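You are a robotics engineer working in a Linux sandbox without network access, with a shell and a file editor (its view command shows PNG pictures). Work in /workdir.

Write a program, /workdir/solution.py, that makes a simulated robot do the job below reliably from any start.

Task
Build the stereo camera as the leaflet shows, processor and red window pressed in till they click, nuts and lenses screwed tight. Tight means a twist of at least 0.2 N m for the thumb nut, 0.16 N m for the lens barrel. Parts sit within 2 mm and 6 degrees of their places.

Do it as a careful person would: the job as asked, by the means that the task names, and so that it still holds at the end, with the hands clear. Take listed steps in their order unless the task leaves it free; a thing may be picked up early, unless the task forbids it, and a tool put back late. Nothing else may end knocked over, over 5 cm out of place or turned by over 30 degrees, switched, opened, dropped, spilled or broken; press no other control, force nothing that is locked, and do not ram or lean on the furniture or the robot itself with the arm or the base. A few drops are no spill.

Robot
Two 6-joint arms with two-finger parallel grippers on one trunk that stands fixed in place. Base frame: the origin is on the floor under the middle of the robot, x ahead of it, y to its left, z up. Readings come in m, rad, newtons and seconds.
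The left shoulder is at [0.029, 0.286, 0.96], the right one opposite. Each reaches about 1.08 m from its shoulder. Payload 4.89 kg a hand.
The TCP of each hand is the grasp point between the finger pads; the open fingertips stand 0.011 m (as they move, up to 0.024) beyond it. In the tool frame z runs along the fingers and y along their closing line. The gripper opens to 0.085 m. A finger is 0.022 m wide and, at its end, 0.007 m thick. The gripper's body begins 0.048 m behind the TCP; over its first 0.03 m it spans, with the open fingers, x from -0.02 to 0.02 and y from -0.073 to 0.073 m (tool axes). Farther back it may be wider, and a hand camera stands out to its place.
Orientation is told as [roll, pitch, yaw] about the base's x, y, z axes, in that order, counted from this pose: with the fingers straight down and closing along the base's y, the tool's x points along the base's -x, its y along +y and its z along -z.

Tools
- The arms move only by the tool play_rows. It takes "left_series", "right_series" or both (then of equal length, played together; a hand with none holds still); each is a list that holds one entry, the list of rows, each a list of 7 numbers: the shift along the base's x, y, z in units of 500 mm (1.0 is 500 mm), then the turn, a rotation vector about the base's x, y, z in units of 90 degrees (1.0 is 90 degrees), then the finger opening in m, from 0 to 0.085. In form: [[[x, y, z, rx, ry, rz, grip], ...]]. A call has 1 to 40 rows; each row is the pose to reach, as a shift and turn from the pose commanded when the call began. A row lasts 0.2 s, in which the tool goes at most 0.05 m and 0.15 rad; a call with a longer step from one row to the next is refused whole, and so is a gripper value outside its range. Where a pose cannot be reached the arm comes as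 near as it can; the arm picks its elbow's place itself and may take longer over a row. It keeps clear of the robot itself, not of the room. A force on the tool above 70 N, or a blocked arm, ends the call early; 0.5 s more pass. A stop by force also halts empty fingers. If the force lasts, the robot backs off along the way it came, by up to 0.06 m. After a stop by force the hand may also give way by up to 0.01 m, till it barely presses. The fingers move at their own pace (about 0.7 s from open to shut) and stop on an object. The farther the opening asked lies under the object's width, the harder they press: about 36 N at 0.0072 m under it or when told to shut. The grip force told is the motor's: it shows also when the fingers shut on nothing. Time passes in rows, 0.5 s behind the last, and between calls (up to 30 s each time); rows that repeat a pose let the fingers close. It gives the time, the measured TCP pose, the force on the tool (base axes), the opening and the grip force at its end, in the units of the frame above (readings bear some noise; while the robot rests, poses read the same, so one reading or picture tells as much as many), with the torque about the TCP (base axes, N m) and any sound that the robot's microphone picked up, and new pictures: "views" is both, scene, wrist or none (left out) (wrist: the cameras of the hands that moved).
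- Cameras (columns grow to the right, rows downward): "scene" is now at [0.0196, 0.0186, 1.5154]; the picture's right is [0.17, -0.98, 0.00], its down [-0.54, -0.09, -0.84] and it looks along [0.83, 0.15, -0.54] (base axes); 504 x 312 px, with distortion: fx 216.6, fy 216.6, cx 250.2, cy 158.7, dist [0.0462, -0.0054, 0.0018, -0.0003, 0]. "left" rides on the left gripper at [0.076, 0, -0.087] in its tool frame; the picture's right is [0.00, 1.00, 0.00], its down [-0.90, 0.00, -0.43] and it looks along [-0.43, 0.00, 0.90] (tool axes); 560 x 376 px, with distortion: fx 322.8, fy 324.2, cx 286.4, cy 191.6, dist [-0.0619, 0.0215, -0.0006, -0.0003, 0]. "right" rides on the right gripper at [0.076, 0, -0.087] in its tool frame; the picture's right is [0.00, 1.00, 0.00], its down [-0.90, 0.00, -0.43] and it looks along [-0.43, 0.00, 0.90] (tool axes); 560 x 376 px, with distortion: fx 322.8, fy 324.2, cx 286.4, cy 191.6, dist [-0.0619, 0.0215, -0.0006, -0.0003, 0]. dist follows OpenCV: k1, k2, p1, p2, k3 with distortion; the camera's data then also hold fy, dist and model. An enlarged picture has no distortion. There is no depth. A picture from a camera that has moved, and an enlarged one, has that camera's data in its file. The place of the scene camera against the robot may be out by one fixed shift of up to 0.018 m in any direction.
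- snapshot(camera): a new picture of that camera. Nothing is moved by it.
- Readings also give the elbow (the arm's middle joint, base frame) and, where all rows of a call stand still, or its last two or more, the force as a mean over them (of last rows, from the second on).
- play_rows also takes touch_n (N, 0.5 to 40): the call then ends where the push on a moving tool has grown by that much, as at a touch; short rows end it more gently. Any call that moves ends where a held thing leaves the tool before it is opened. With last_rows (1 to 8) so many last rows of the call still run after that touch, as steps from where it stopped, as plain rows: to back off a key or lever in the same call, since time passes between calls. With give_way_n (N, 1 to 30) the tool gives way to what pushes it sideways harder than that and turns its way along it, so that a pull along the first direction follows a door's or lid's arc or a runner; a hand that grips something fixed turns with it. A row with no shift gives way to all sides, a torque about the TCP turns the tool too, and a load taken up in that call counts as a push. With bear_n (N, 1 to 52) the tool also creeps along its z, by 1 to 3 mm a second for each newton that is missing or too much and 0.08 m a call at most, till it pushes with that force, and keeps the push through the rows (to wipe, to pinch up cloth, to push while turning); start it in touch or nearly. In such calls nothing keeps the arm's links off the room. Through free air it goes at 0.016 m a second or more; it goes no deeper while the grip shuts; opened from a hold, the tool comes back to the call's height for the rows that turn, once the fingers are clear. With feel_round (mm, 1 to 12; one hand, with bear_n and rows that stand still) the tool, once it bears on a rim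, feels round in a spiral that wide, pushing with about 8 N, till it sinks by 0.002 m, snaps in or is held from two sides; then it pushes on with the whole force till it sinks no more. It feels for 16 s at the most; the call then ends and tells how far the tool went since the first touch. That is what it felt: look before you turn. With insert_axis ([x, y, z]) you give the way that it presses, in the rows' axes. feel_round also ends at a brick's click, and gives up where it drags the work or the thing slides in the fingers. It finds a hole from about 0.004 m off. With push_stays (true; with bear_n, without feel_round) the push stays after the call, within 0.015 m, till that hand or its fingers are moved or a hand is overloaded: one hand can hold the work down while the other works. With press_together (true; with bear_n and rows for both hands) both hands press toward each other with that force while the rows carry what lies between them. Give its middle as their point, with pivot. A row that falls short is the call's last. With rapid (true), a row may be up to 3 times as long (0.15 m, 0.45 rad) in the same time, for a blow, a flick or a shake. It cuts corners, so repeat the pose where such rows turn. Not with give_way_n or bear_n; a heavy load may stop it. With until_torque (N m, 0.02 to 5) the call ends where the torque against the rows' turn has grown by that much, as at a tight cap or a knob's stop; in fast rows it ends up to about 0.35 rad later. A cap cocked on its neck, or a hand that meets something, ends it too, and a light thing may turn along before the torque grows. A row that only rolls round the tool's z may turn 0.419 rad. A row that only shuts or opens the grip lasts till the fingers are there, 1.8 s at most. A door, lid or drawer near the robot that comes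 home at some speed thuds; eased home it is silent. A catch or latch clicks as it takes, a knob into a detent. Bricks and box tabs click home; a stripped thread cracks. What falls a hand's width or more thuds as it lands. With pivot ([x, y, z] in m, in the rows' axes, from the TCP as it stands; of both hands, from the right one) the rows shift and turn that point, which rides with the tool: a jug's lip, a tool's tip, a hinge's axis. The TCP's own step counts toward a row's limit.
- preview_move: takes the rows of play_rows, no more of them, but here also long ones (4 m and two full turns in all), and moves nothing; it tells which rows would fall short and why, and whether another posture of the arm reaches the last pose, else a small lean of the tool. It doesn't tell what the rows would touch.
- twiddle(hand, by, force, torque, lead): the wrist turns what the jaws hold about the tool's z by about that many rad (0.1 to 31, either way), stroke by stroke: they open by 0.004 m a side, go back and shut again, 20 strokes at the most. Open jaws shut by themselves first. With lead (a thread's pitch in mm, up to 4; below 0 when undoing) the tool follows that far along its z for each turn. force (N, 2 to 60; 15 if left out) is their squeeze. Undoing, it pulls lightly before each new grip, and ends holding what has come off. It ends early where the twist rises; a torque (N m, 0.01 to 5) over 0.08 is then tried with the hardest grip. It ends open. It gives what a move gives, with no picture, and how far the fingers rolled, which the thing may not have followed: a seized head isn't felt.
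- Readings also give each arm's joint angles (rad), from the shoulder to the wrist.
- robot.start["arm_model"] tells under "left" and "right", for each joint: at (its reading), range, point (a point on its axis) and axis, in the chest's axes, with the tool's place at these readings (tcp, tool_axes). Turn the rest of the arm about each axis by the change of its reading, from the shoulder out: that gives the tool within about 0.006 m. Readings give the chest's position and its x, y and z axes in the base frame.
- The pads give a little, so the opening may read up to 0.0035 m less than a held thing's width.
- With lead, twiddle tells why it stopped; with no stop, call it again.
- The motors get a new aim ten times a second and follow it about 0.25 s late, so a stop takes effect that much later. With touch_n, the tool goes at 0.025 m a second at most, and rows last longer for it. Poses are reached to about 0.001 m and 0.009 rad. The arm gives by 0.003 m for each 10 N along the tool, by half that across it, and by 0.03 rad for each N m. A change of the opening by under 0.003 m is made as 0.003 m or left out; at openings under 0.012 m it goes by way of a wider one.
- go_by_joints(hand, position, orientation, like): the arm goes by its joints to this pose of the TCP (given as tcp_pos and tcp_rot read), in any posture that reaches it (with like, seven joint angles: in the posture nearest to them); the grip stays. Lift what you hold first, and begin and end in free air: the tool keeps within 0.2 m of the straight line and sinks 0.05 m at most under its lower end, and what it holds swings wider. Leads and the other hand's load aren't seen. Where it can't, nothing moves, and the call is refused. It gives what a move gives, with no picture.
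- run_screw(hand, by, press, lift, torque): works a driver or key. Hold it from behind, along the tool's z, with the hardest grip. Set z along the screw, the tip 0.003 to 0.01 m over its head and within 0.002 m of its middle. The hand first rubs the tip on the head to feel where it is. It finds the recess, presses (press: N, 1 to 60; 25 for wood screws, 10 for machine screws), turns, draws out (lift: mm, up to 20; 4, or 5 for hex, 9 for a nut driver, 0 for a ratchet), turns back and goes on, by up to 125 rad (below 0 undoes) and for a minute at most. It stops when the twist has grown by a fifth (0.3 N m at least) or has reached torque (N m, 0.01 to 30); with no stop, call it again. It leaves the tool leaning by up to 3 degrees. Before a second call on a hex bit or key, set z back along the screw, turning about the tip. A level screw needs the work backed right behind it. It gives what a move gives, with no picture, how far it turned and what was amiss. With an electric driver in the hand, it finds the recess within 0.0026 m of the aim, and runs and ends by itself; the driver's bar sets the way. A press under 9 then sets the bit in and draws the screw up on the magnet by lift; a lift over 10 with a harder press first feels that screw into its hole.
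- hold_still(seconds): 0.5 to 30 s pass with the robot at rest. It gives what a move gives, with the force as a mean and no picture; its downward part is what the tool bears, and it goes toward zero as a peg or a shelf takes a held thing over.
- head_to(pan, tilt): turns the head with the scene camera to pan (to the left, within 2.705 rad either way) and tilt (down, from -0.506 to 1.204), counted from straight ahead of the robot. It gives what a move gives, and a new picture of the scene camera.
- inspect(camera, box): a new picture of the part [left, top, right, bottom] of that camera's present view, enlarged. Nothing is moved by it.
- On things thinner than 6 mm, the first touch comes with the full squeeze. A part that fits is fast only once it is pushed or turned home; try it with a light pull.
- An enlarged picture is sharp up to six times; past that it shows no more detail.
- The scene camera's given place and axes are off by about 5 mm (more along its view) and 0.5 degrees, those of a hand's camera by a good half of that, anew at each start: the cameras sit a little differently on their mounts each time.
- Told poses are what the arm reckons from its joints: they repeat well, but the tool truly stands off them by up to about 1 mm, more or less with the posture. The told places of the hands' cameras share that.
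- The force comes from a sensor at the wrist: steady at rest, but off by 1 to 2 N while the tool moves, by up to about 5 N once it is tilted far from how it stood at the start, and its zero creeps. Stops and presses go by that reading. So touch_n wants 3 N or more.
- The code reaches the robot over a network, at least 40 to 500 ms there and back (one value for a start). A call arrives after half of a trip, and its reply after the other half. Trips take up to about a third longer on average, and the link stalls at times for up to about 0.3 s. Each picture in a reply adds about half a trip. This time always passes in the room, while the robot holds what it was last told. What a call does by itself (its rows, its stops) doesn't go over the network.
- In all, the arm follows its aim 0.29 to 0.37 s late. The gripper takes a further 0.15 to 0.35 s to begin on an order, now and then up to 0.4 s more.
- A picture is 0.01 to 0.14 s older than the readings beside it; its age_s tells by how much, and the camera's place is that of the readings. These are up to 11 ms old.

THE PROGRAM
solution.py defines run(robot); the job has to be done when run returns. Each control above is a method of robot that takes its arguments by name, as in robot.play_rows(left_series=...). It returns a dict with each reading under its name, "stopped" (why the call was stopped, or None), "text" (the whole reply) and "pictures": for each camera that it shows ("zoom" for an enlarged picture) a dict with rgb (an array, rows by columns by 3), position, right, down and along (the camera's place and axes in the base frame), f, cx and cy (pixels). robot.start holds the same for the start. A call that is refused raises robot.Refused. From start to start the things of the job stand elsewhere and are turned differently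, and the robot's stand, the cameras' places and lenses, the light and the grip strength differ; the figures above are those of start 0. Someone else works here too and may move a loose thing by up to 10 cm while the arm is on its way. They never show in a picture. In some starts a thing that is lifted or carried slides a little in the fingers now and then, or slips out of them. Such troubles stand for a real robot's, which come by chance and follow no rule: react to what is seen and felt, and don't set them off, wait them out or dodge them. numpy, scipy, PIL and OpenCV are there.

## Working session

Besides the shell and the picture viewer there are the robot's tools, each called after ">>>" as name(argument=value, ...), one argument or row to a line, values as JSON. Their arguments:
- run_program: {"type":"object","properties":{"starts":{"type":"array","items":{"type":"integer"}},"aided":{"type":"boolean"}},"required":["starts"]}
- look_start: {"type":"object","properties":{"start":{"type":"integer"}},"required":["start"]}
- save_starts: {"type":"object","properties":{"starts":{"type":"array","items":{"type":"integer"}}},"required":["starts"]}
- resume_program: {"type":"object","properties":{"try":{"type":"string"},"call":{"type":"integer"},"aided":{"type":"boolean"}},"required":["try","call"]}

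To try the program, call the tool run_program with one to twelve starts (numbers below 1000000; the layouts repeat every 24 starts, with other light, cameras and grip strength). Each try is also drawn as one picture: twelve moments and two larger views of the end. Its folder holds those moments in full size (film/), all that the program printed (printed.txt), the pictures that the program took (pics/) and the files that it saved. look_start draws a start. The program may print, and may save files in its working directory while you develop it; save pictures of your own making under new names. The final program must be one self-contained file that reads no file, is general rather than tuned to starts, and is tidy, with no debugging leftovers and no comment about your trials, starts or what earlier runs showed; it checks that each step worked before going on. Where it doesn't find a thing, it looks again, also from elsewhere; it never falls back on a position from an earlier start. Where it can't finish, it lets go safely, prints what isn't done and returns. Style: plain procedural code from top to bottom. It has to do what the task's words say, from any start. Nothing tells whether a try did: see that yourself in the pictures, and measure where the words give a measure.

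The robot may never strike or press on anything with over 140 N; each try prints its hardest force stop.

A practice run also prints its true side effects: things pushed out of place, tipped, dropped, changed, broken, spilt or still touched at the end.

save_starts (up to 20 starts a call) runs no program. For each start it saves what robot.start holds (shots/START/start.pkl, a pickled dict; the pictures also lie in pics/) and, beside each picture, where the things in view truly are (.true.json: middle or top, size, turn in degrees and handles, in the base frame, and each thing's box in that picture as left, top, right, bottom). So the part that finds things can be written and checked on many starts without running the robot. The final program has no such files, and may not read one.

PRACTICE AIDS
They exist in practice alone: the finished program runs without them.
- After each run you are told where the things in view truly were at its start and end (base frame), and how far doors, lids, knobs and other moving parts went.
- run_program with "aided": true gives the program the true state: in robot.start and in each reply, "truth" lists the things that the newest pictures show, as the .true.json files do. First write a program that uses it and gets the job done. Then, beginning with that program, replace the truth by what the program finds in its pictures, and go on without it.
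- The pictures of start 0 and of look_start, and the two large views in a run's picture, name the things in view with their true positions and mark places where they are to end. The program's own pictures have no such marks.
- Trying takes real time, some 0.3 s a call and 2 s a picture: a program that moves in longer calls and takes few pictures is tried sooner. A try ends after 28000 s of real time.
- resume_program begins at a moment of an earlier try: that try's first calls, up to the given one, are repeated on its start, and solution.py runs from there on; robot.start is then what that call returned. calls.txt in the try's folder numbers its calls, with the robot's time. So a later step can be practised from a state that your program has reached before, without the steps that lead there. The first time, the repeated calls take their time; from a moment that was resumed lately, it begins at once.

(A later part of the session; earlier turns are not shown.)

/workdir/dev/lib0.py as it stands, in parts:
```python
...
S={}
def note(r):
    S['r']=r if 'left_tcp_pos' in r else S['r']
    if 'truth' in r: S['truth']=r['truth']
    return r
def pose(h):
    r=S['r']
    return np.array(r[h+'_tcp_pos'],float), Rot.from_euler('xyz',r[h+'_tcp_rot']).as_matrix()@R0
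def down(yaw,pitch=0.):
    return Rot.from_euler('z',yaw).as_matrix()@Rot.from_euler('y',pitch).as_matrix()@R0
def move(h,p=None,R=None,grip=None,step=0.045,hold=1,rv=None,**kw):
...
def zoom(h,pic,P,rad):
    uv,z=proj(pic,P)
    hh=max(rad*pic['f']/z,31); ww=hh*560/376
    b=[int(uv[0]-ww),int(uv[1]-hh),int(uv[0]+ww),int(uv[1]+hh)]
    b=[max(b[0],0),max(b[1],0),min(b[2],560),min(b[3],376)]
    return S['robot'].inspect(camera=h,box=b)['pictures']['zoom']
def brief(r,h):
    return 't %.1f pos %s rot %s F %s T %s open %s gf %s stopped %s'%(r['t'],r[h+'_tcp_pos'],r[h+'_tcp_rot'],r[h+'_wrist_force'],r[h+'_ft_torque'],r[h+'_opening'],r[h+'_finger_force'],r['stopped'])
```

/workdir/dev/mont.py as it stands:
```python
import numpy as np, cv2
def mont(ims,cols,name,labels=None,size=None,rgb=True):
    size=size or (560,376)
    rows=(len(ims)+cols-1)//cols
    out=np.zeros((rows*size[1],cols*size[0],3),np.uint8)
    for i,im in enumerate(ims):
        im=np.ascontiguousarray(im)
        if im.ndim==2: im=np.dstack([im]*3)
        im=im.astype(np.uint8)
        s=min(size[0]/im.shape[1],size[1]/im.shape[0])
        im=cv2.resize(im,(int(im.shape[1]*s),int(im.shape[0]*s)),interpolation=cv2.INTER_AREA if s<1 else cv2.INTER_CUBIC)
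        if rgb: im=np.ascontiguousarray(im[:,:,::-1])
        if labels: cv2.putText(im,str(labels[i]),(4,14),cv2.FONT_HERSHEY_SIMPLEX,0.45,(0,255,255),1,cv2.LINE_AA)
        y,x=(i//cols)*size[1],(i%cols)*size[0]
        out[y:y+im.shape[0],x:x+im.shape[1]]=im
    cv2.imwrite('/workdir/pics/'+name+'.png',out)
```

View /workdir/pics/m1.png

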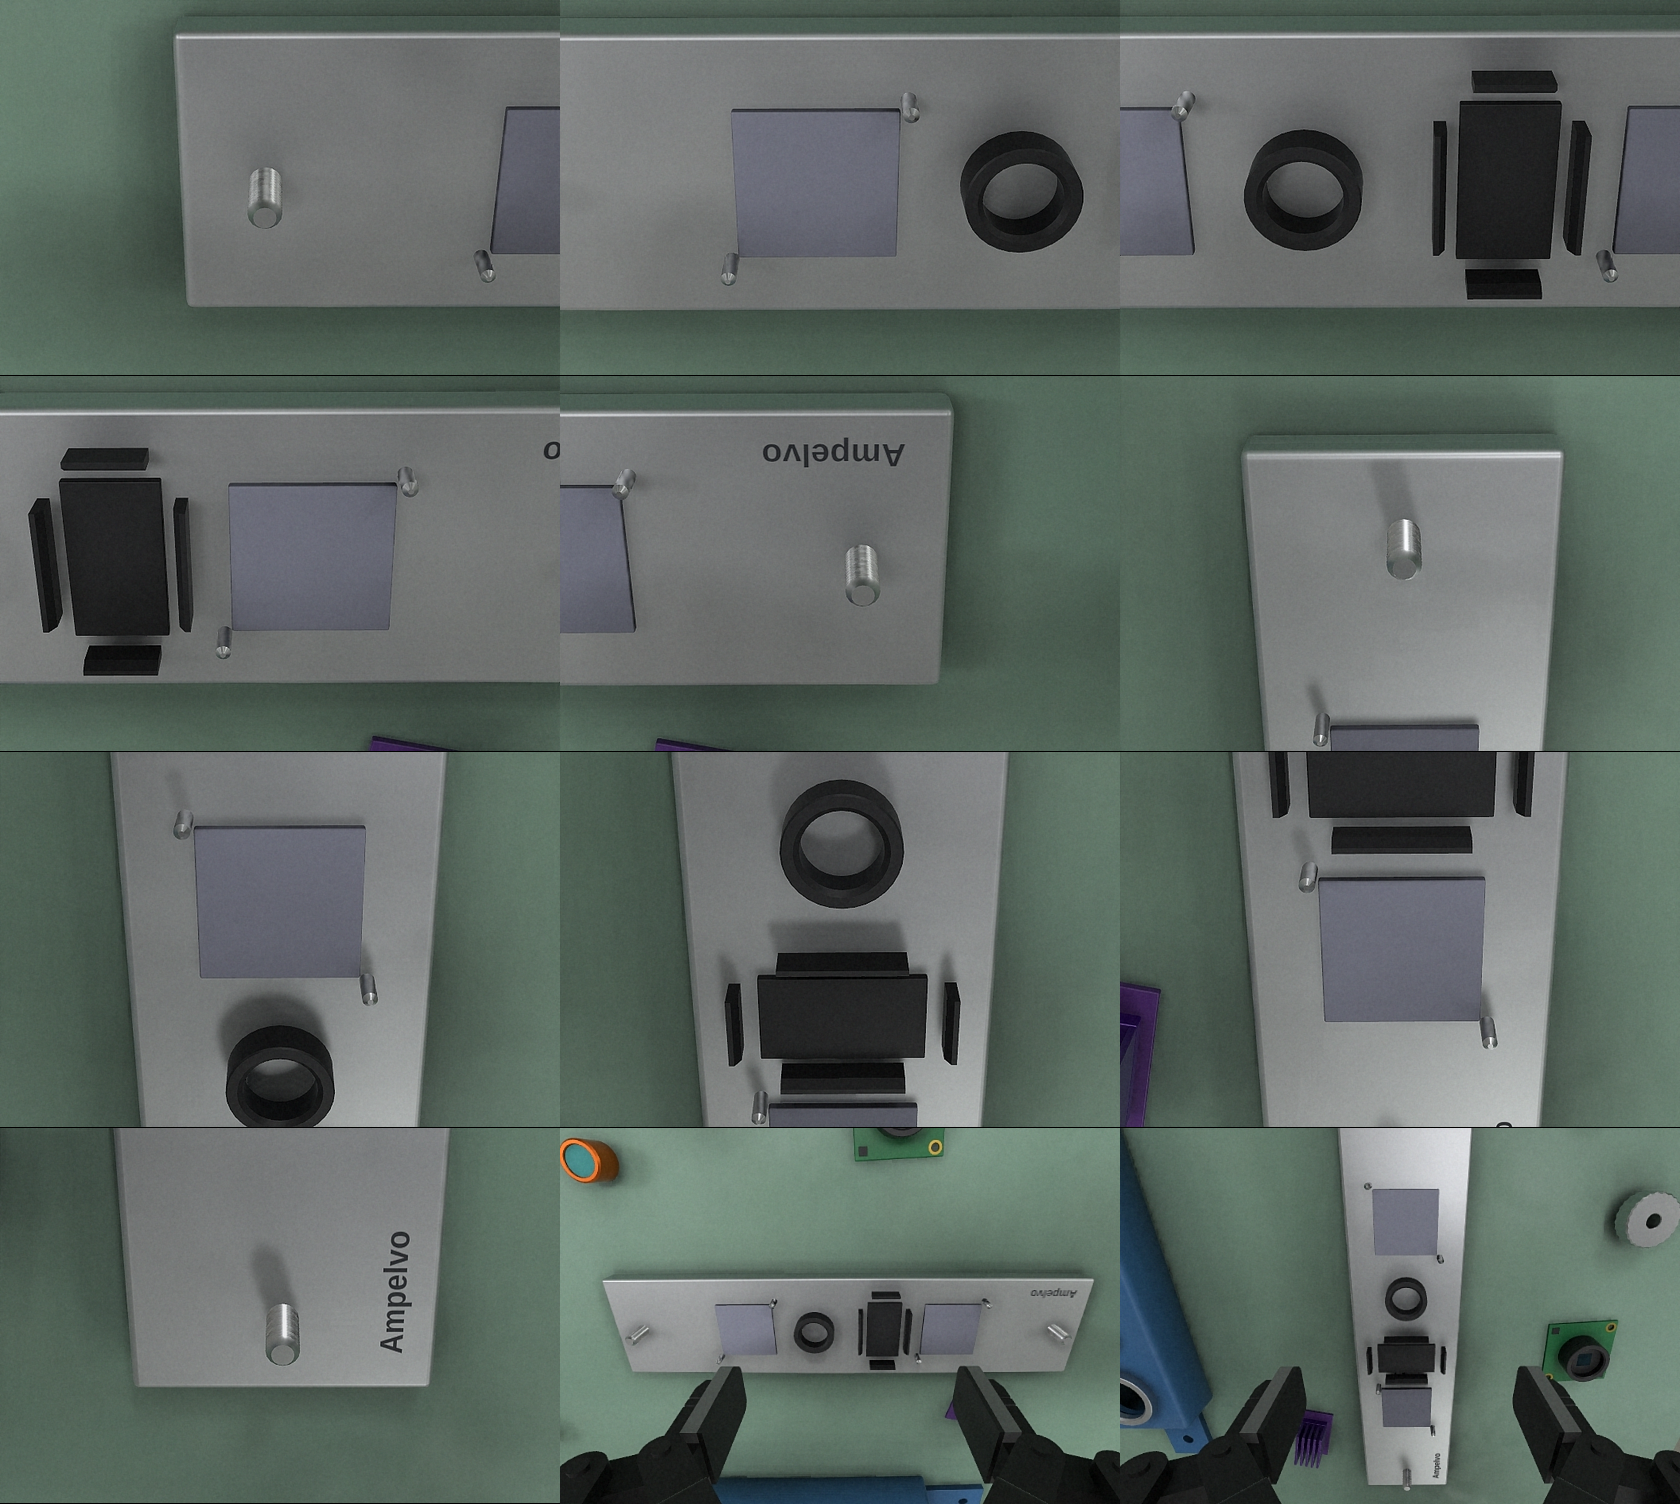

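View /workdir/pics/m2.png

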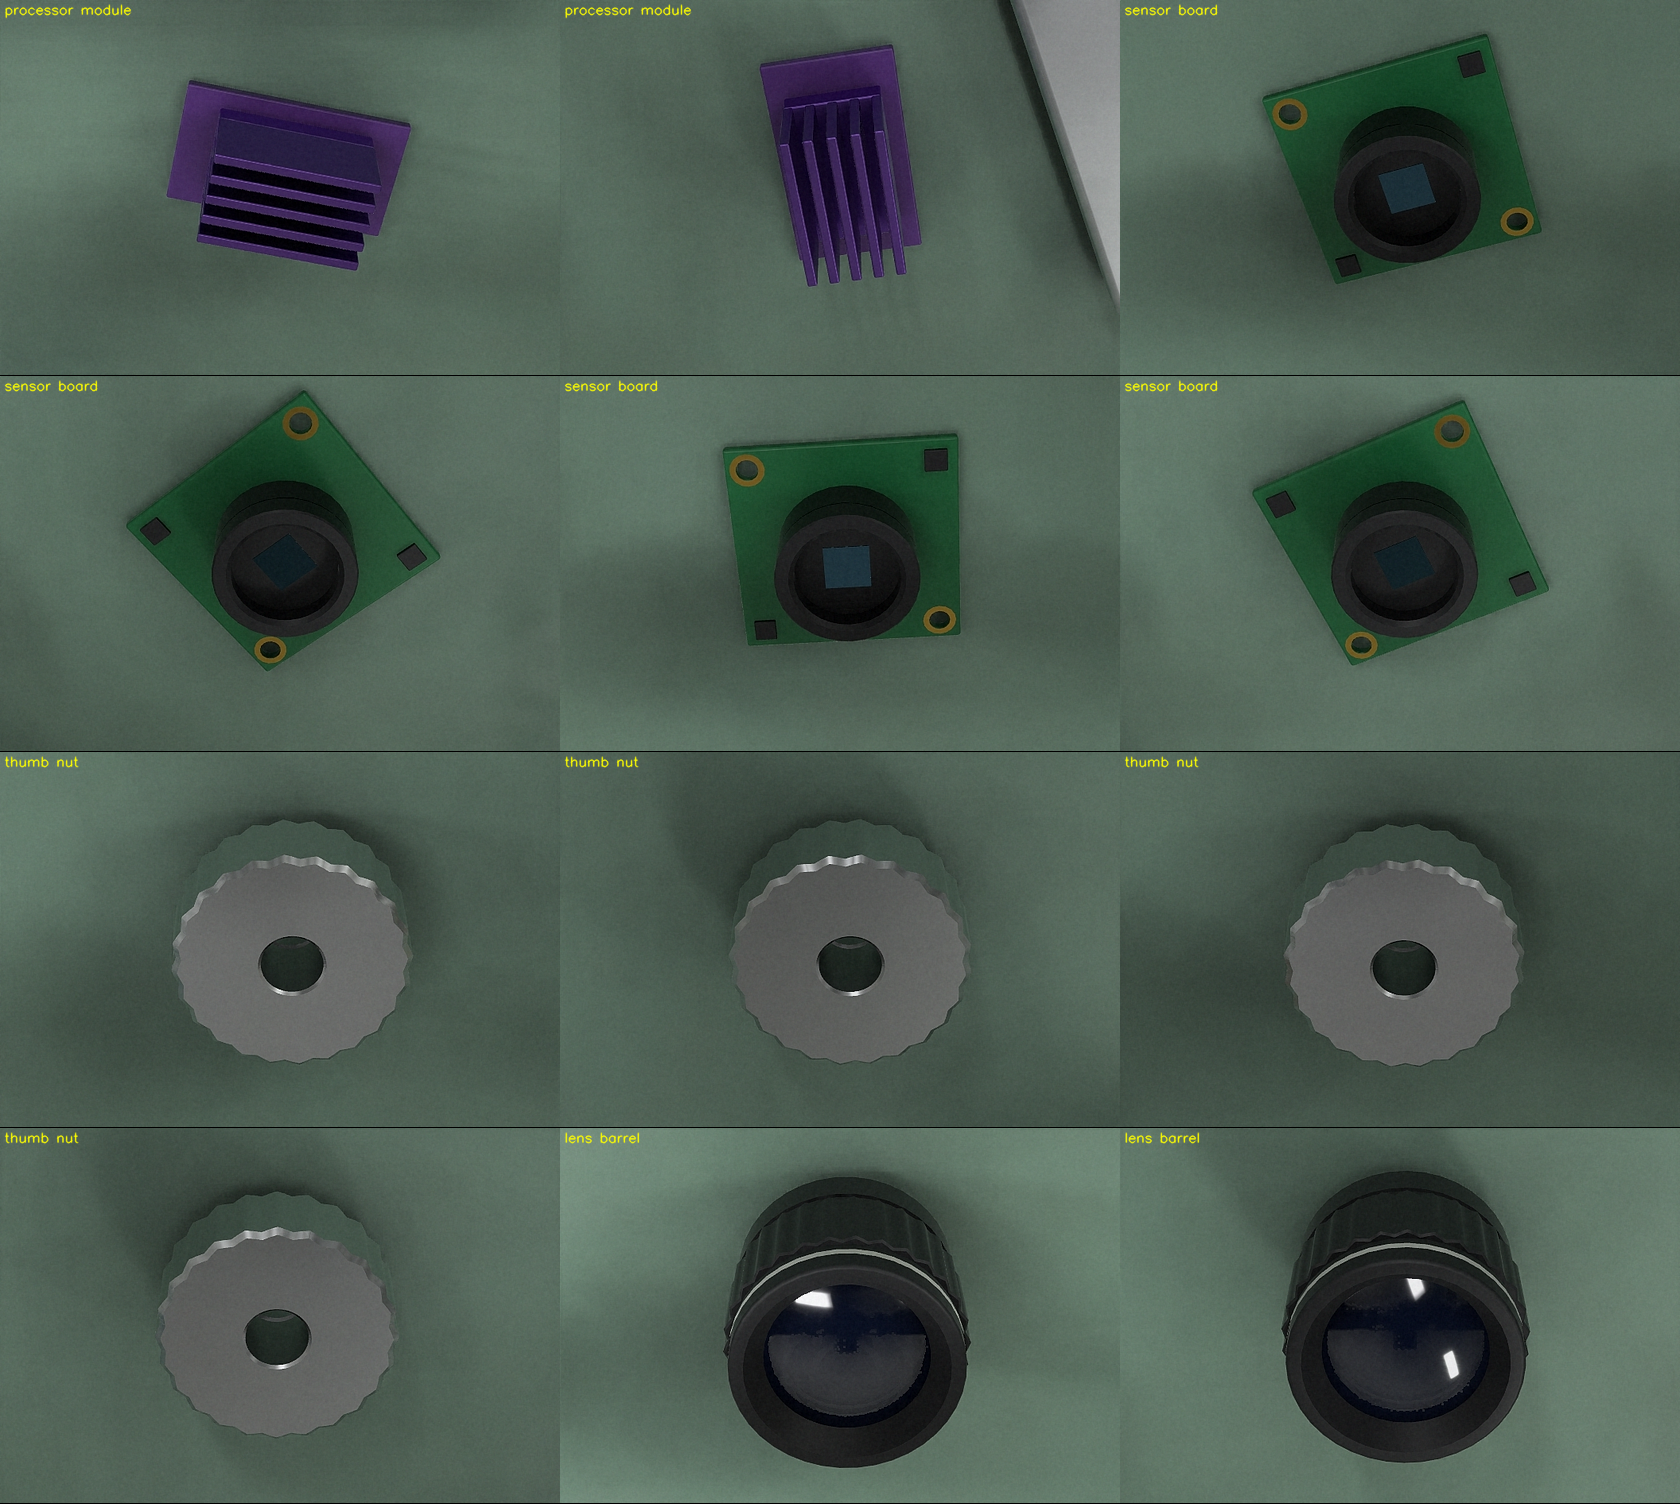

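View /workdir/pics/m3.png

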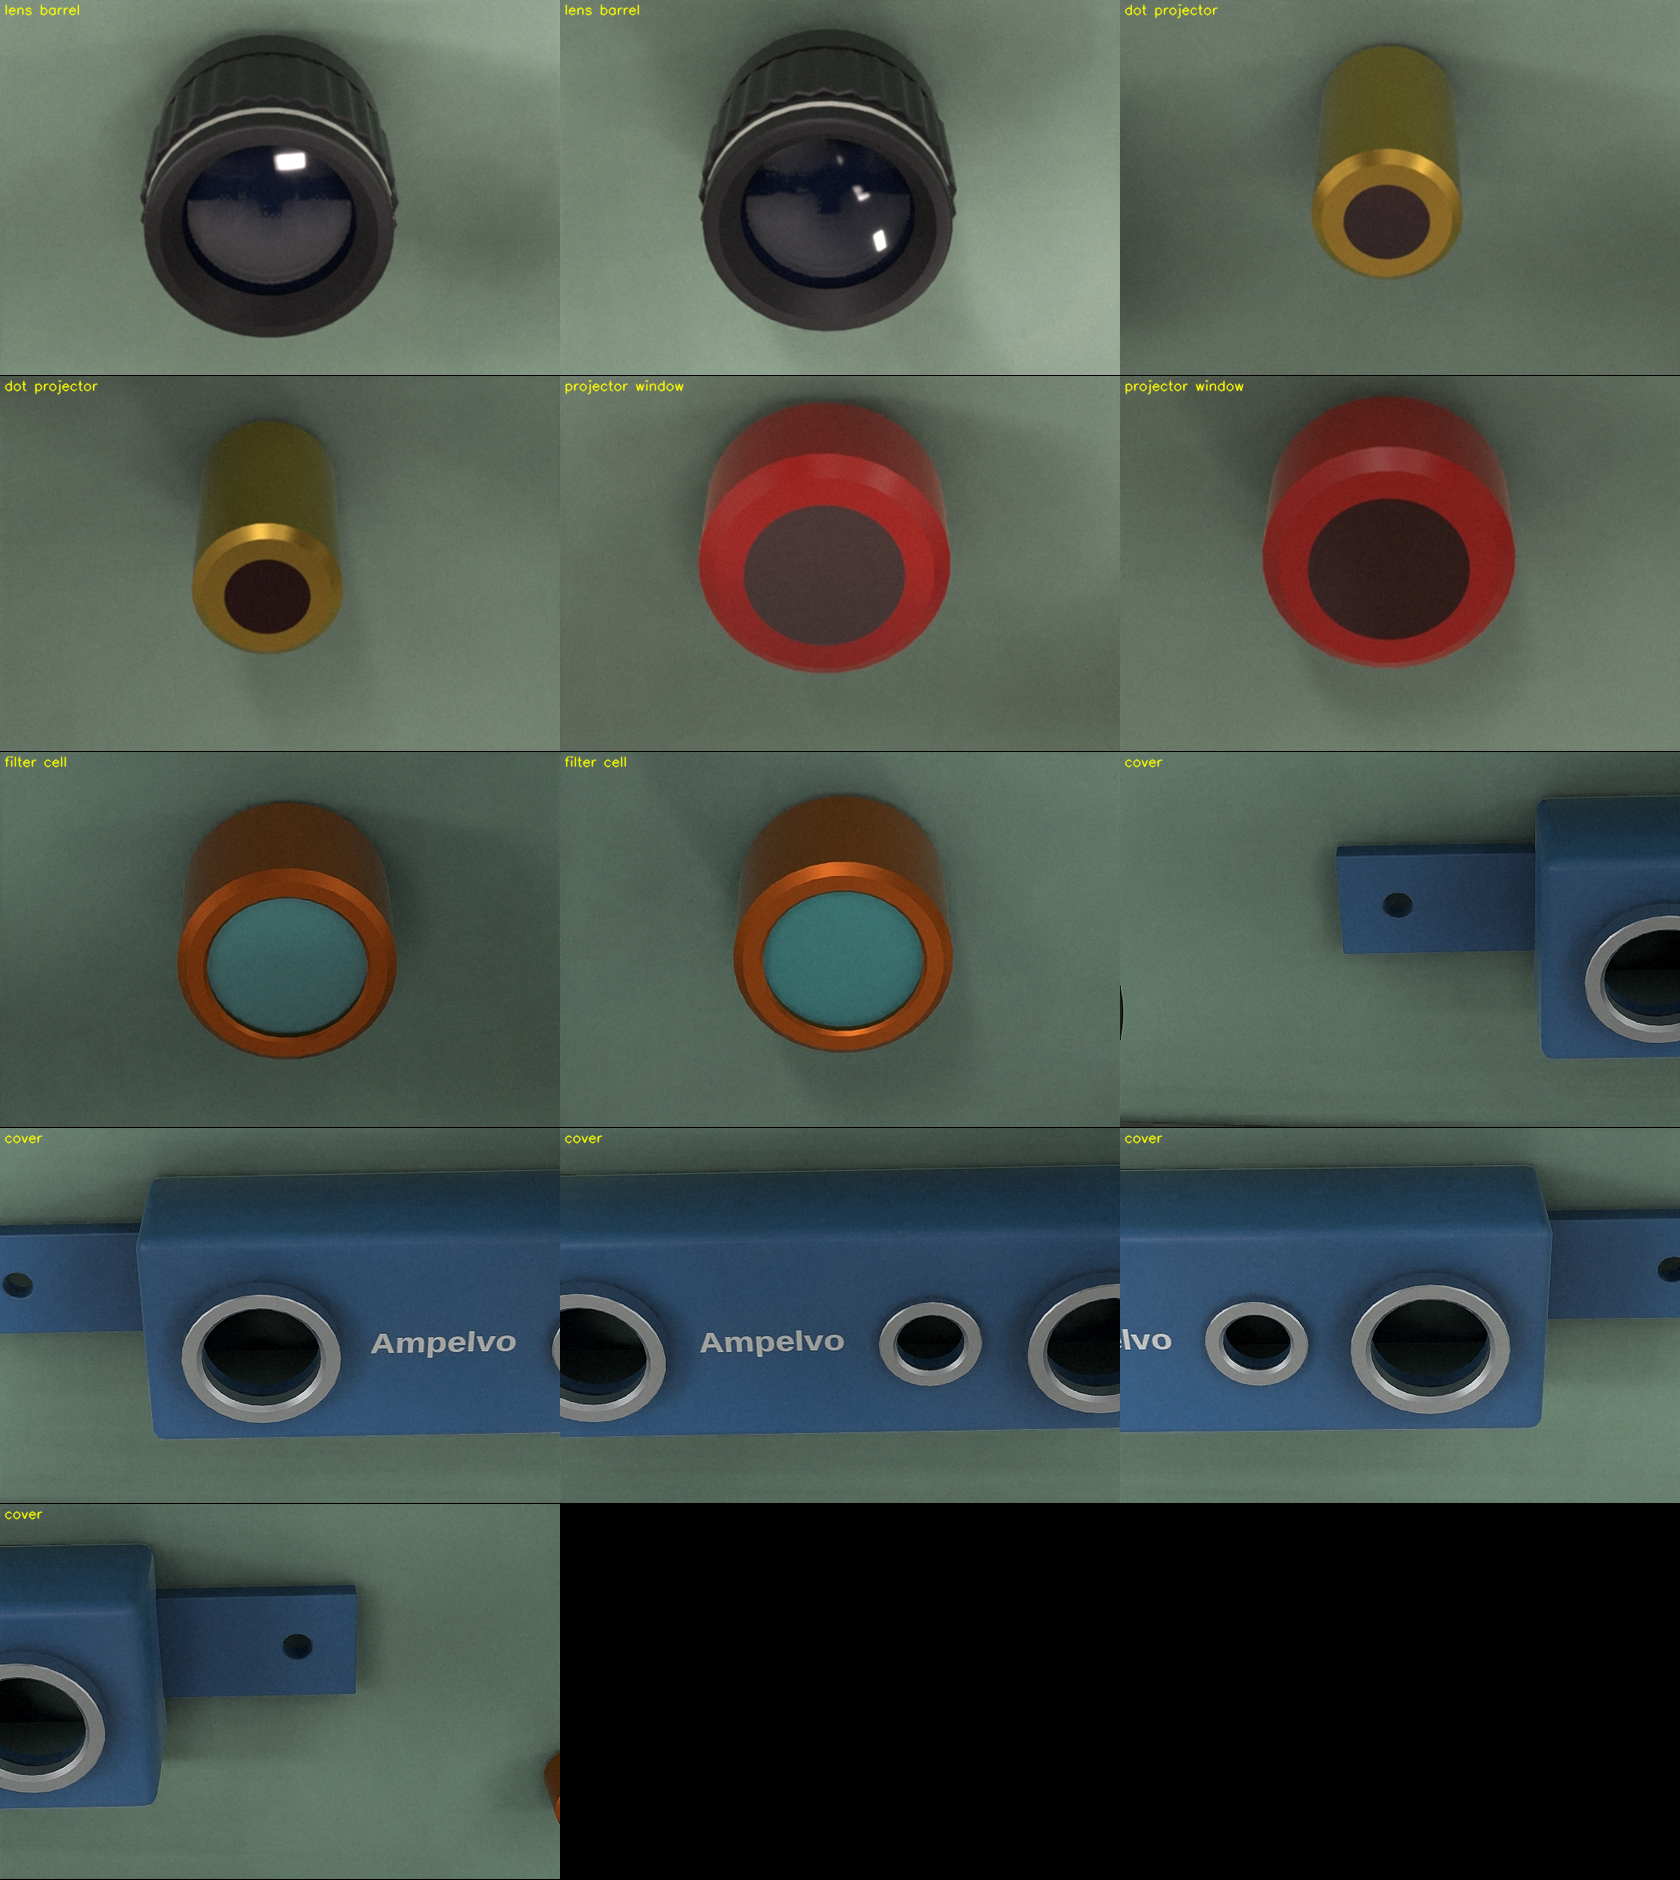

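```bash
cd /workdir; cat > dev/e2.py <<'E'
def run(robot):
    S['robot']=robot; note(robot.start)
    truth=robot.start['truth']
    log=[]
    T={}
    for t in truth: T.setdefault(t['name'],[]).append(t)
    # right hand: camera looks along +y, level
    Rv=Rot.from_euler('z',np.pi/2).as_matrix()@down(0,-np.radians(64.5))
    show=np.array([0.70,0.06,0.93])
    move('right',[0.62,-0.25,1.0],down(np.pi/2))
    r=move('right',[0.70,-0.09,0.94],Rv,views='wrist'); print(brief(r,'right')); pic=r['pictures']['right']
    print({k:v for k,v in pic.items() if k!='rgb'})
    def side(name,rad=0.03,dz=-0.015):
        r=note(robot.snapshot(camera='right')); pic=r['pictures']['right']
        p,R=pose('left')
        z=zoom('right',pic,p+[0,0,dz],rad)
        log.append(dict(name=name,pic=pic,zoom=z,p=p,R=R,open=S['r']['left_opening']))
    move('left',show,down(np.pi/2))
    for g in (0.085,0.065,0.045,0.03,0.015,0.0):
        r=move('left',grip=g,hold=6); print(brief(r,'left'))
        side('open%.3f'%g,0.05,0.015)
    # touch table for finger length
    for g in (0.085,0.06,0.04,0.02,0.0):
        move('left',[0.70,0.30,0.80],down(0),grip=g,hold=5)
        r=move('left',[0.70,0.30,0.74],step=0.003,touch_n=4); print('touch',g,brief(r,'left')); print(r['text'] if g==0 else '')
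        r=note(robot.hold_still(seconds=0.5)); print('  hold',brief(r,'left'))
        r=move('left',pose('left')[0]+[0,0,0.02]); print('  up',brief(r,'left'))
    for nm,i,w,zt,yo in (('processor module',0,0.016,0.006,0),('sensor board',0,0.025,0.004,0),('filter cell',1,0.018,0.006,0),('thumb nut',0,0.026,0.006,0),('lens barrel',0,0.033,0.018,0),('dot projector',0,0.014,0.012,0),('projector window',0,0.022,0.008,0)):
        t=T[nm][i]; P=np.array(t['centre'])
        if nm in('dot projector','projector window'): continue
        yaw=np.radians(t['yaw'])+np.pi/2 if nm[0] in 'ps' else 0
        yaw=(yaw+np.pi/2)%np.pi-np.pi/2
        move('left',[P[0],P[1],0.85],down(yaw),grip=w+0.016)
        move('left',[P[0],P[1],0.74+0.023+zt],down(yaw),step=0.02,hold=2)
        r=move('left',grip=0.0,hold=5,views='wrist'); print(nm,brief(r,'left'))
        move('left',[P[0],P[1],0.93],down(yaw),step=0.02)
        r=move('left',show,down(np.pi/2),views='wrist'); print(nm,brief(r,'left'))
        log.append(dict(name=nm+' own',pic=r['pictures']['left'],zoom=zoom('left',r['pictures']['left'],pose('left')[0]+[0,0,-0.015],0.028)))
        side(nm,0.022,-0.022)
        move('left',show+[0,0,0.04],down(0)); side(nm+' below',0.022,-0.022)
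        move('left',[P[0],P[1],0.9],down(yaw))
        move('left',[P[0],P[1],0.74+0.023+zt+0.0005],down(yaw),step=0.02,hold=2)
        move('left',grip=w+0.016,hold=5)
        move('left',[P[0],P[1],0.85],down(yaw),step=0.02)
    # swap roles
    move('left',[0.62,0.3,1.0],down(-np.pi/2),grip=0.085)
    move('right',[0.62,-0.25,1.0],down(0))
    Rv=Rot.from_euler('z',-np.pi/2).as_matrix()@down(0,-np.radians(64.5))
    show=np.array([0.70,-0.06,0.93])
    r=move('left',[0.70,0.09,0.94],Rv)
    def side(name,rad=0.03,dz=-0.015):
        r=note(robot.snapshot(camera='left')); pic=r['pictures']['left']
        p,R=pose('right')
        z=zoom('left',pic,p+[0,0,dz],rad)
        log.append(dict(name=name,pic=pic,zoom=z,p=p,R=R,open=S['r']['right_opening']))
    for nm,i,w,zt,yo in (('dot projector',0,0.014,0.012,0),('projector window',0,0.022,0.008,0)):
        t=T[nm][i]; P=np.array(t['centre']); yaw=0; h='right'
        move(h,[P[0],P[1],0.85],down(yaw),grip=w+0.016)
        move(h,[P[0],P[1],0.74+0.023+zt],down(yaw),step=0.02,hold=2)
        r=move(h,grip=0.0,hold=5,views='wrist'); print(nm,brief(r,h))
        move(h,[P[0],P[1],0.93],down(yaw),step=0.02)
        r=move(h,show,down(-np.pi/2),views='wrist'); print(nm,brief(r,h))
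        log.append(dict(name=nm+' own',pic=r['pictures'][h],zoom=zoom(h,r['pictures'][h],pose(h)[0]+[0,0,-0.015],0.028)))
        side(nm,0.022,-0.022)
        move(h,show+[0,0,0.04],down(0)); side(nm+' below',0.022,-0.022)
        move(h,[P[0],P[1],0.9],down(yaw))
        move(h,[P[0],P[1],0.74+0.023+zt+0.0005],down(yaw),step=0.02,hold=2)
        move(h,grip=w+0.016,hold=5)
        move(h,[P[0],P[1],0.85],down(yaw),step=0.02)
    pickle.dump(log,open('log.pkl','wb'))
E
cat dev/lib0.py dev/e2.py > solution.py
```

```text
(no output)
```

>>> run_program(
  starts=[3],
  aided=true,
)

```text
start 3: the program ran to its end; ended at 317 s after 149 calls; force stops 0; side effects: none; picture: runs/006_start3/film.png
truly, at the start (base frame, m): back plate middle [0.795, 0.145, 0.752], turned -90.0 degrees; sensor board middle [0.677, 0.44, 0.747], turned 17.0 degrees; filter cell middle [0.989, 0.306, 0.747], turned -62.0 degrees; sensor board middle [0.691, 0.167, 0.747], turned 3.0 degrees; filter cell middle [0.711, 0.027, 0.747], turned -72.0 degrees; dot projector middle [0.765, -0.109, 0.752], turned -92.0 degrees; front cover middle [0.949, 0.121, 0.757], turned 91.0 degrees; processor module middle [0.859, 0.23, 0.749], turned -12.0 degrees; thumb nut middle [0.763, 0.432, 0.747], turned -146.0 degrees; thumb nut middle [0.679, 0.088, 0.747], turned -37.0 degrees; projector window middle [0.877, -0.073, 0.748], turned -173.0 degrees; lens barrel middle [0.747, 0.506, 0.756], turned 140.0 degrees; lens barrel middle [0.771, -0.179, 0.756], turned 130.0 degrees
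truly, at the end (base frame, m): back plate middle [0.795, 0.145, 0.752], turned -90.0 degrees; sensor board middle [0.629, 0.525, 0.747], turned 17.0 degrees; sensor board middle [0.691, 0.167, 0.747], turned 3.0 degrees; filter cell middle [0.71, 0.027, 0.747], turned -73.0 degrees; dot projector middle [0.765, -0.109, 0.752], turned -92.0 degrees; front cover middle [0.949, 0.121, 0.757], turned 91.0 degrees; processor module middle [0.858, 0.231, 0.749], turned -12.0 degrees; thumb nut middle [0.762, 0.431, 0.747], turned -147.0 degrees; thumb nut middle [0.679, 0.088, 0.747], turned -37.0 degrees; projector window middle [0.877, -0.073, 0.748], turned -173.0 degrees; lens barrel middle [0.748, 0.505, 0.756], turned 138.0 degrees; lens barrel middle [0.771, -0.179, 0.756], turned 130.0 degrees; leaflet middle [1.126, 0.072, 0.873], turned -93.0 degrees
force on the tool changed by as much as was asked; the commanded pose now lies on the row's line, as far along as the tool got
  hold t 80.1 pos [0.7001, 0.3004, 0.7643] rot [0.004, 0.002, -0.001] F [-0.1, 0.0, 0.0] T [-0.01, -0.02, 0.02] open 0.0 gf 19.0 stopped None
  up t 81.6 pos [0.6999, 0.3002, 0.7841] rot [0.004, 0.002, -0.001] F [-0.6, -0.3, 0.1] T [0.05, -0.09, -0.01] open 0.0 gf 18.6 stopped None
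processor module t 90.1 pos [0.8589, 0.23, 0.7694] rot [-0.002, 0.002, 1.36] F [-0.1, -0.8, -0.1] T [0.12, -0.01, 0.01] open 0.0159 gf 25.3 stopped None
processor module t 95.8 pos [0.7006, 0.0601, 0.9303] rot [0.0, -0.004, 1.571] F [0.3, -0.7, 0.3] T [0.1, 0.04, 0.01] open 0.0159 gf 24.6 stopped None
sensor board t 124.2 pos [0.6767, 0.4398, 0.767] rot [-0.004, 0.002, -1.276] F [0.7, 0.1, 0.4] T [-0.01, 0.11, 0.01] open 0.0 gf 16.1 stopped None
sensor board t 132.9 pos [0.6996, 0.0599, 0.93] rot [0.01, -0.005, 1.574] F [0.1, 0.0, -0.1] T [0.01, 0.03, 0.01] open 0.0 gf 15.0 stopped None
filter cell t 159.3 pos [0.711, 0.0276, 0.7691] rot [-0.005, -0.003, 0.0] F [0.4, -0.5, -0.2] T [0.07, 0.05, 0.01] open 0.0181 gf 25.1 stopped None
filter cell t 166.1 pos [0.6999, 0.0597, 0.93] rot [0.001, -0.001, 1.571] F [-0.4, -0.7, -0.2] T [0.09, -0.05, 0.01] open 0.0181 gf 25.0 stopped None
thumb nut t 190.5 pos [0.7637, 0.4326, 0.7682] rot [0.002, -0.004, 0.001] F [0.5, 0.2, -0.2] T [-0.02, 0.07, 0.02] open 0.0255 gf 24.7 stopped None
thumb nut t 197.4 pos [0.6999, 0.0601, 0.9301] rot [0.0, 0.004, 1.567] F [0.3, 0.3, 0.0] T [-0.03, 0.04, 0.0] open 0.0255 gf 24.9 stopped None
lens barrel t 221.2 pos [0.7464, 0.506, 0.7811] rot [0.0, -0.003, 0.005] F [0.1, -0.1, 0.1] T [0.07, 0.01, 0.01] open 0.0326 gf 24.8 stopped None
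lens barrel t 227.9 pos [0.6999, 0.06, 0.9298] rot [0.004, -0.002, 1.571] F [-0.3, 0.6, -0.8] T [-0.07, -0.04, 0.01] open 0.0326 gf 24.9 stopped None
dot projector t 263.6 pos [0.7652, -0.1092, 0.7758] rot [-0.005, 0.002, 0.0] F [0.0, -0.4, 0.9] T [0.06, -0.01, 0.0] open 0.0141 gf 24.7 stopped None
dot projector t 270.3 pos [0.7, -0.0603, 0.9302] rot [0.002, -0.005, -1.569] F [0.3, -1.0, 0.0] T [0.15, 0.04, -0.01] open 0.0141 gf 25.1 stopped None
projector window t 293.3 pos [0.8773, -0.0733, 0.7717] rot [0.004, 0.002, 0.0] F [0.3, -0.8, 0.6] T [0.12, 0.03, -0.01] open 0.0215 gf 24.9 stopped None
projector window t 300.0 pos [0.7002, -0.0603, 0.9296] rot [0.005, -0.002, -1.567] F [0.0, -0.6, -0.2] T [0.08, -0.01, 0.0] open 0.0215 gf 24.5 stopped None
```

```bash
cd /workdir; cat runs/006_start3/printed.txt | cut -c1-260
```

```text
t 6.6 pos [0.6996, -0.0895, 0.94] rot [0.003, -1.122, 1.574] F [-1.3, -2.1, -0.7] T [0.22, -0.06, -0.14] open 0.0851 gf 0.1 stopped None
{'position': array([ 0.7003, -0.2007,  0.909 ]), 'right': array([-1.    , -0.0045,  0.0014]), 'down': array([0.0013, 0.0038, 1.    ]), 'along': array([-0.0045,  1.    , -0.0038]), 'f': 322.8, 'cx': 286.4, 'cy': 191.6, 'fy': 324.2, 'dist': array([-0.0619,  0.02
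t 12.9 pos [0.6998, 0.0596, 0.9301] rot [0.001, -0.004, 1.567] F [0.4, 0.4, 0.4] T [-0.05, 0.07, 0.0] open 0.0851 gf 0.0 stopped None
t 17.1 pos [0.6998, 0.0596, 0.9301] rot [0.001, -0.004, 1.567] F [0.1, 0.2, 0.1] T [-0.01, 0.03, 0.01] open 0.0651 gf 0.1 stopped None
t 21.0 pos [0.6998, 0.0596, 0.9301] rot [0.001, -0.004, 1.567] F [0.2, 0.1, -0.2] T [0.01, 0.04, 0.01] open 0.0451 gf 0.1 stopped None
t 24.9 pos [0.6998, 0.0596, 0.9301] rot [0.001, -0.004, 1.567] F [0.2, 0.2, 0.1] T [-0.02, 0.04, 0.0] open 0.0303 gf 0.0 stopped None
t 28.8 pos [0.6998, 0.0596, 0.9301] rot [0.001, -0.004, 1.567] F [0.0, 0.4, 0.1] T [-0.04, 0.02, 0.01] open 0.0152 gf 0.1 stopped None
t 32.8 pos [0.6998, 0.0596, 0.9301] rot [0.001, -0.004, 1.567] F [0.2, 0.0, 0.1] T [0.03, 0.03, 0.01] open 0.0 gf 18.3 stopped None
touch 0.085 t 43.1 pos [0.7004, 0.2999, 0.7511] rot [0.0, 0.002, 0.007] F [0.4, -0.1, 0.9] T [0.01, 0.03, 0.01] open 0.0851 gf 0.5 stopped stopped in row 19 (left hand): the force on the tool changed by as much as was asked; the commanded pose now lies on the 

  hold t 44.5 pos [0.7004, 0.3, 0.7511] rot [-0.002, 0.004, 0.005] F [0.1, -0.6, 0.6] T [0.08, -0.01, 0.01] open 0.0851 gf 0.2 stopped None
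  up t 45.9 pos [0.6992, 0.2998, 0.7711] rot [-0.002, 0.004, 0.005] F [0.3, -0.4, -0.4] T [0.05, 0.04, -0.01] open 0.0851 gf 0.0 stopped None
touch 0.06 t 52.2 pos [0.7005, 0.2996, 0.7591] rot [0.0, 0.0, -0.002] F [0.5, -0.1, 1.8] T [0.06, 0.04, 0.01] open 0.0603 gf 0.0 stopped stopped in row 16 (left hand): the force on the tool changed by as much as was asked; the commanded pose now lies on the ro

  hold t 53.6 pos [0.7005, 0.2997, 0.7591] rot [-0.002, 0.0, -0.004] F [0.3, -0.3, 1.0] T [0.08, 0.02, 0.01] open 0.0603 gf 0.4 stopped None
  up t 55.0 pos [0.7006, 0.3006, 0.7791] rot [-0.002, 0.0, -0.002] F [-0.1, -0.8, -0.7] T [0.11, -0.03, 0.0] open 0.0599 gf 0.1 stopped None
touch 0.04 t 61.1 pos [0.7005, 0.3, 0.7627] rot [-0.002, 0.0, -0.002] F [0.6, -0.6, 0.3] T [0.08, 0.04, 0.0] open 0.04 gf 0.1 stopped stopped in row 15 (left hand): the force on the tool changed by as much as was asked; the commanded pose now lies on the row's

  hold t 62.5 pos [0.7005, 0.3, 0.7628] rot [-0.002, 0.0, -0.002] F [0.2, -0.7, 0.5] T [0.1, 0.05, 0.02] open 0.04 gf 0.1 stopped None
  up t 63.9 pos [0.7002, 0.2998, 0.7829] rot [-0.002, 0.0, -0.002] F [0.4, -0.3, -0.7] T [0.06, 0.05, -0.01] open 0.04 gf 0.0 stopped None
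touch 0.02 t 70.0 pos [0.7006, 0.2997, 0.7644] rot [0.003, 0.002, 0.007] F [0.4, -0.3, 0.6] T [0.05, 0.04, 0.02] open 0.02 gf 0.0 stopped stopped in row 14 (left hand): the force on the tool changed by as much as was asked; the commanded pose now lies on the r

  hold t 71.3 pos [0.7006, 0.2997, 0.7644] rot [0.003, 0.002, 0.007] F [0.4, 0.0, 0.3] T [0.02, 0.07, 0.01] open 0.02 gf 0.1 stopped None
  up t 72.7 pos [0.6999, 0.2998, 0.7843] rot [0.003, 0.002, 0.007] F [0.0, 0.3, -0.3] T [-0.04, -0.01, 0.0] open 0.02 gf 0.0 stopped None
touch 0.0 t 78.7 pos [0.7001, 0.3004, 0.7643] rot [0.004, 0.002, -0.001] F [-0.2, -0.2, 1.0] T [0.03, -0.02, 0.01] open 0.0 gf 18.5 stopped stopped in row 14 (left hand): the force on the tool changed by as much as was asked; the commanded pose now lies on the
t: 78.7
left_tcp_pos: [0.7001, 0.3004, 0.7643]
left_tcp_rot: [0.004, 0.002, -0.001]
left_wrist_force: [-0.2, -0.2, 1.0]
left_ft_torque: [0.03, -0.02, 0.01]
left_opening: 0.0
left_finger_force: 18.5
left_joint angles: [-0.021, 0.681, 0.0, 1.7, 2.381, 1.574, -0.023]
left_elbow: [0.3282, 0.4191, 1.2902]
right_tcp_pos: [0.6997, -0.0896, 0.9401]
right_tcp_rot: [0.002, -1.122, 1.574]
right_wrist_force: [-1.1, -2.2, -0.5]
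right_ft_torque: [0.2, -0.06, -0.13]
right_opening: 0.0851
right_finger_force: 0.1
right_joint angles: [-0.033, 0.604, 0.0, 1.682, 2.201, 0.45, -1.663]
right_elbow: [0.3009, -0.4211, 1.3101]
left joints allow a turn about the tool's z of: [2.967, -2.967]
chest position: [-0.0001, -0.0, 0.9599]
chest axes: [[1.0, 0.0, 0.0], [0.0, 1.0, 0.0], [0.0, 0.0, 1.0]]
head pan, tilt: [0.04, 0.583]
stopped in row 14 (left hand): the force on the tool changed by as much as was asked; the commanded pose now lies on the row's line, as far along as the tool got
  hold t 80.1 pos [0.7001, 0.3004, 0.7643] rot [0.004, 0.002, -0.001] F [-0.1, 0.0, 0.0] T [-0.01, -0.02, 0.02] open 0.0 gf 19.0 stopped None
  up t 81.6 pos [0.6999, 0.3002, 0.7841] rot [0.004, 0.002, -0.001] F [-0.6, -0.3, 0.1] T [0.05, -0.09, -0.01] open 0.0 gf 18.6 stopped None
processor module t 90.1 pos [0.8589, 0.23, 0.7694] rot [-0.002, 0.002, 1.36] F [-0.1, -0.8, -0.1] T [0.12, -0.01, 0.01] open 0.0159 gf 25.3 stopped None
processor module t 95.8 pos [0.7006, 0.0601, 0.9303] rot [0.0, -0.004, 1.571] F [0.3, -0.7, 0.3] T [0.1, 0.04, 0.01] open 0.0159 gf 24.6 stopped None
sensor board t 124.2 pos [0.6767, 0.4398, 0.767] rot [-0.004, 0.002, -1.276] F [0.7, 0.1, 0.4] T [-0.01, 0.11, 0.01] open 0.0 gf 16.1 stopped None
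sensor board t 132.9 pos [0.6996, 0.0599, 0.93] rot [0.01, -0.005, 1.574] F [0.1, 0.0, -0.1] T [0.01, 0.03, 0.01] open 0.0 gf 15.0 stopped None
filter cell t 159.3 pos [0.711, 0.0276, 0.7691] rot [-0.005, -0.003, 0.0] F [0.4, -0.5, -0.2] T [0.07, 0.05, 0.01] open 0.0181 gf 25.1 stopped None
filter cell t 166.1 pos [0.6999, 0.0597, 0.93] rot [0.001, -0.001, 1.571] F [-0.4, -0.7, -0.2] T [0.09, -0.05, 0.01] open 0.0181 gf 25.0 stopped None
thumb nut t 190.5 pos [0.7637, 0.4326, 0.7682] rot [0.002, -0.004, 0.001] F [0.5, 0.2, -0.2] T [-0.02, 0.07, 0.02] open 0.0255 gf 24.7 stopped None
thumb nut t 197.4 pos [0.6999, 0.0601, 0.9301] rot [0.0, 0.004, 1.567] F [0.3, 0.3, 0.0] T [-0.03, 0.04, 0.0] open 0.0255 gf 24.9 stopped None
lens barrel t 221.2 pos [0.7464, 0.506, 0.7811] rot [0.0, -0.003, 0.005] F [0.1, -0.1, 0.1] T [0.07, 0.01, 0.01] open 0.0326 gf 24.8 stopped None
lens barrel t 227.9 pos [0.6999, 0.06, 0.9298] rot [0.004, -0.002, 1.571] F [-0.3, 0.6, -0.8] T [-0.07, -0.04, 0.01] open 0.0326 gf 24.9 stopped None
dot projector t 263.6 pos [0.7652, -0.1092, 0.7758] rot [-0.005, 0.002, 0.0] F [0.0, -0.4, 0.9] T [0.06, -0.01, 0.0] open 0.0141 gf 24.7 stopped None
dot projector t 270.3 pos [0.7, -0.0603, 0.9302] rot [0.002, -0.005, -1.569] F [0.3, -1.0, 0.0] T [0.15, 0.04, -0.01] open 0.0141 gf 25.1 stopped None
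projector window t 293.3 pos [0.8773, -0.0733, 0.7717] rot [0.004, 0.002, 0.0] F [0.3, -0.8, 0.6] T [0.12, 0.03, -0.01] open 0.0215 gf 24.9 stopped None
projector window t 300.0 pos [0.7002, -0.0603, 0.9296] rot [0.005, -0.002, -1.567] F [0.0, -0.6, -0.2] T [0.08, -0.01, 0.0] open 0.0215 gf 24.5 stopped None
```

```bash
cd /workdir; python3 - <<'E'
import sys; sys.path.insert(0,'dev')
from mont import *
import pickle
L=pickle.load(open('runs/006_start3/log.pkl','rb'))
mont([l['zoom']['rgb'] for l in L[:6]],3,'m1',[l['name'] for l in L[:6]])
L2=[l for l in L[6:] if 'sensor' not in l['name']]
mont([l['zoom']['rgb'] for l in L2[:9]],3,'m2',[l['name'] for l in L2[:9]])
mont([l['zoom']['rgb'] for l in L2[9:]],3,'m3',[l['name'] for l in L2[9:]])
E
```

```text
(no output)
```

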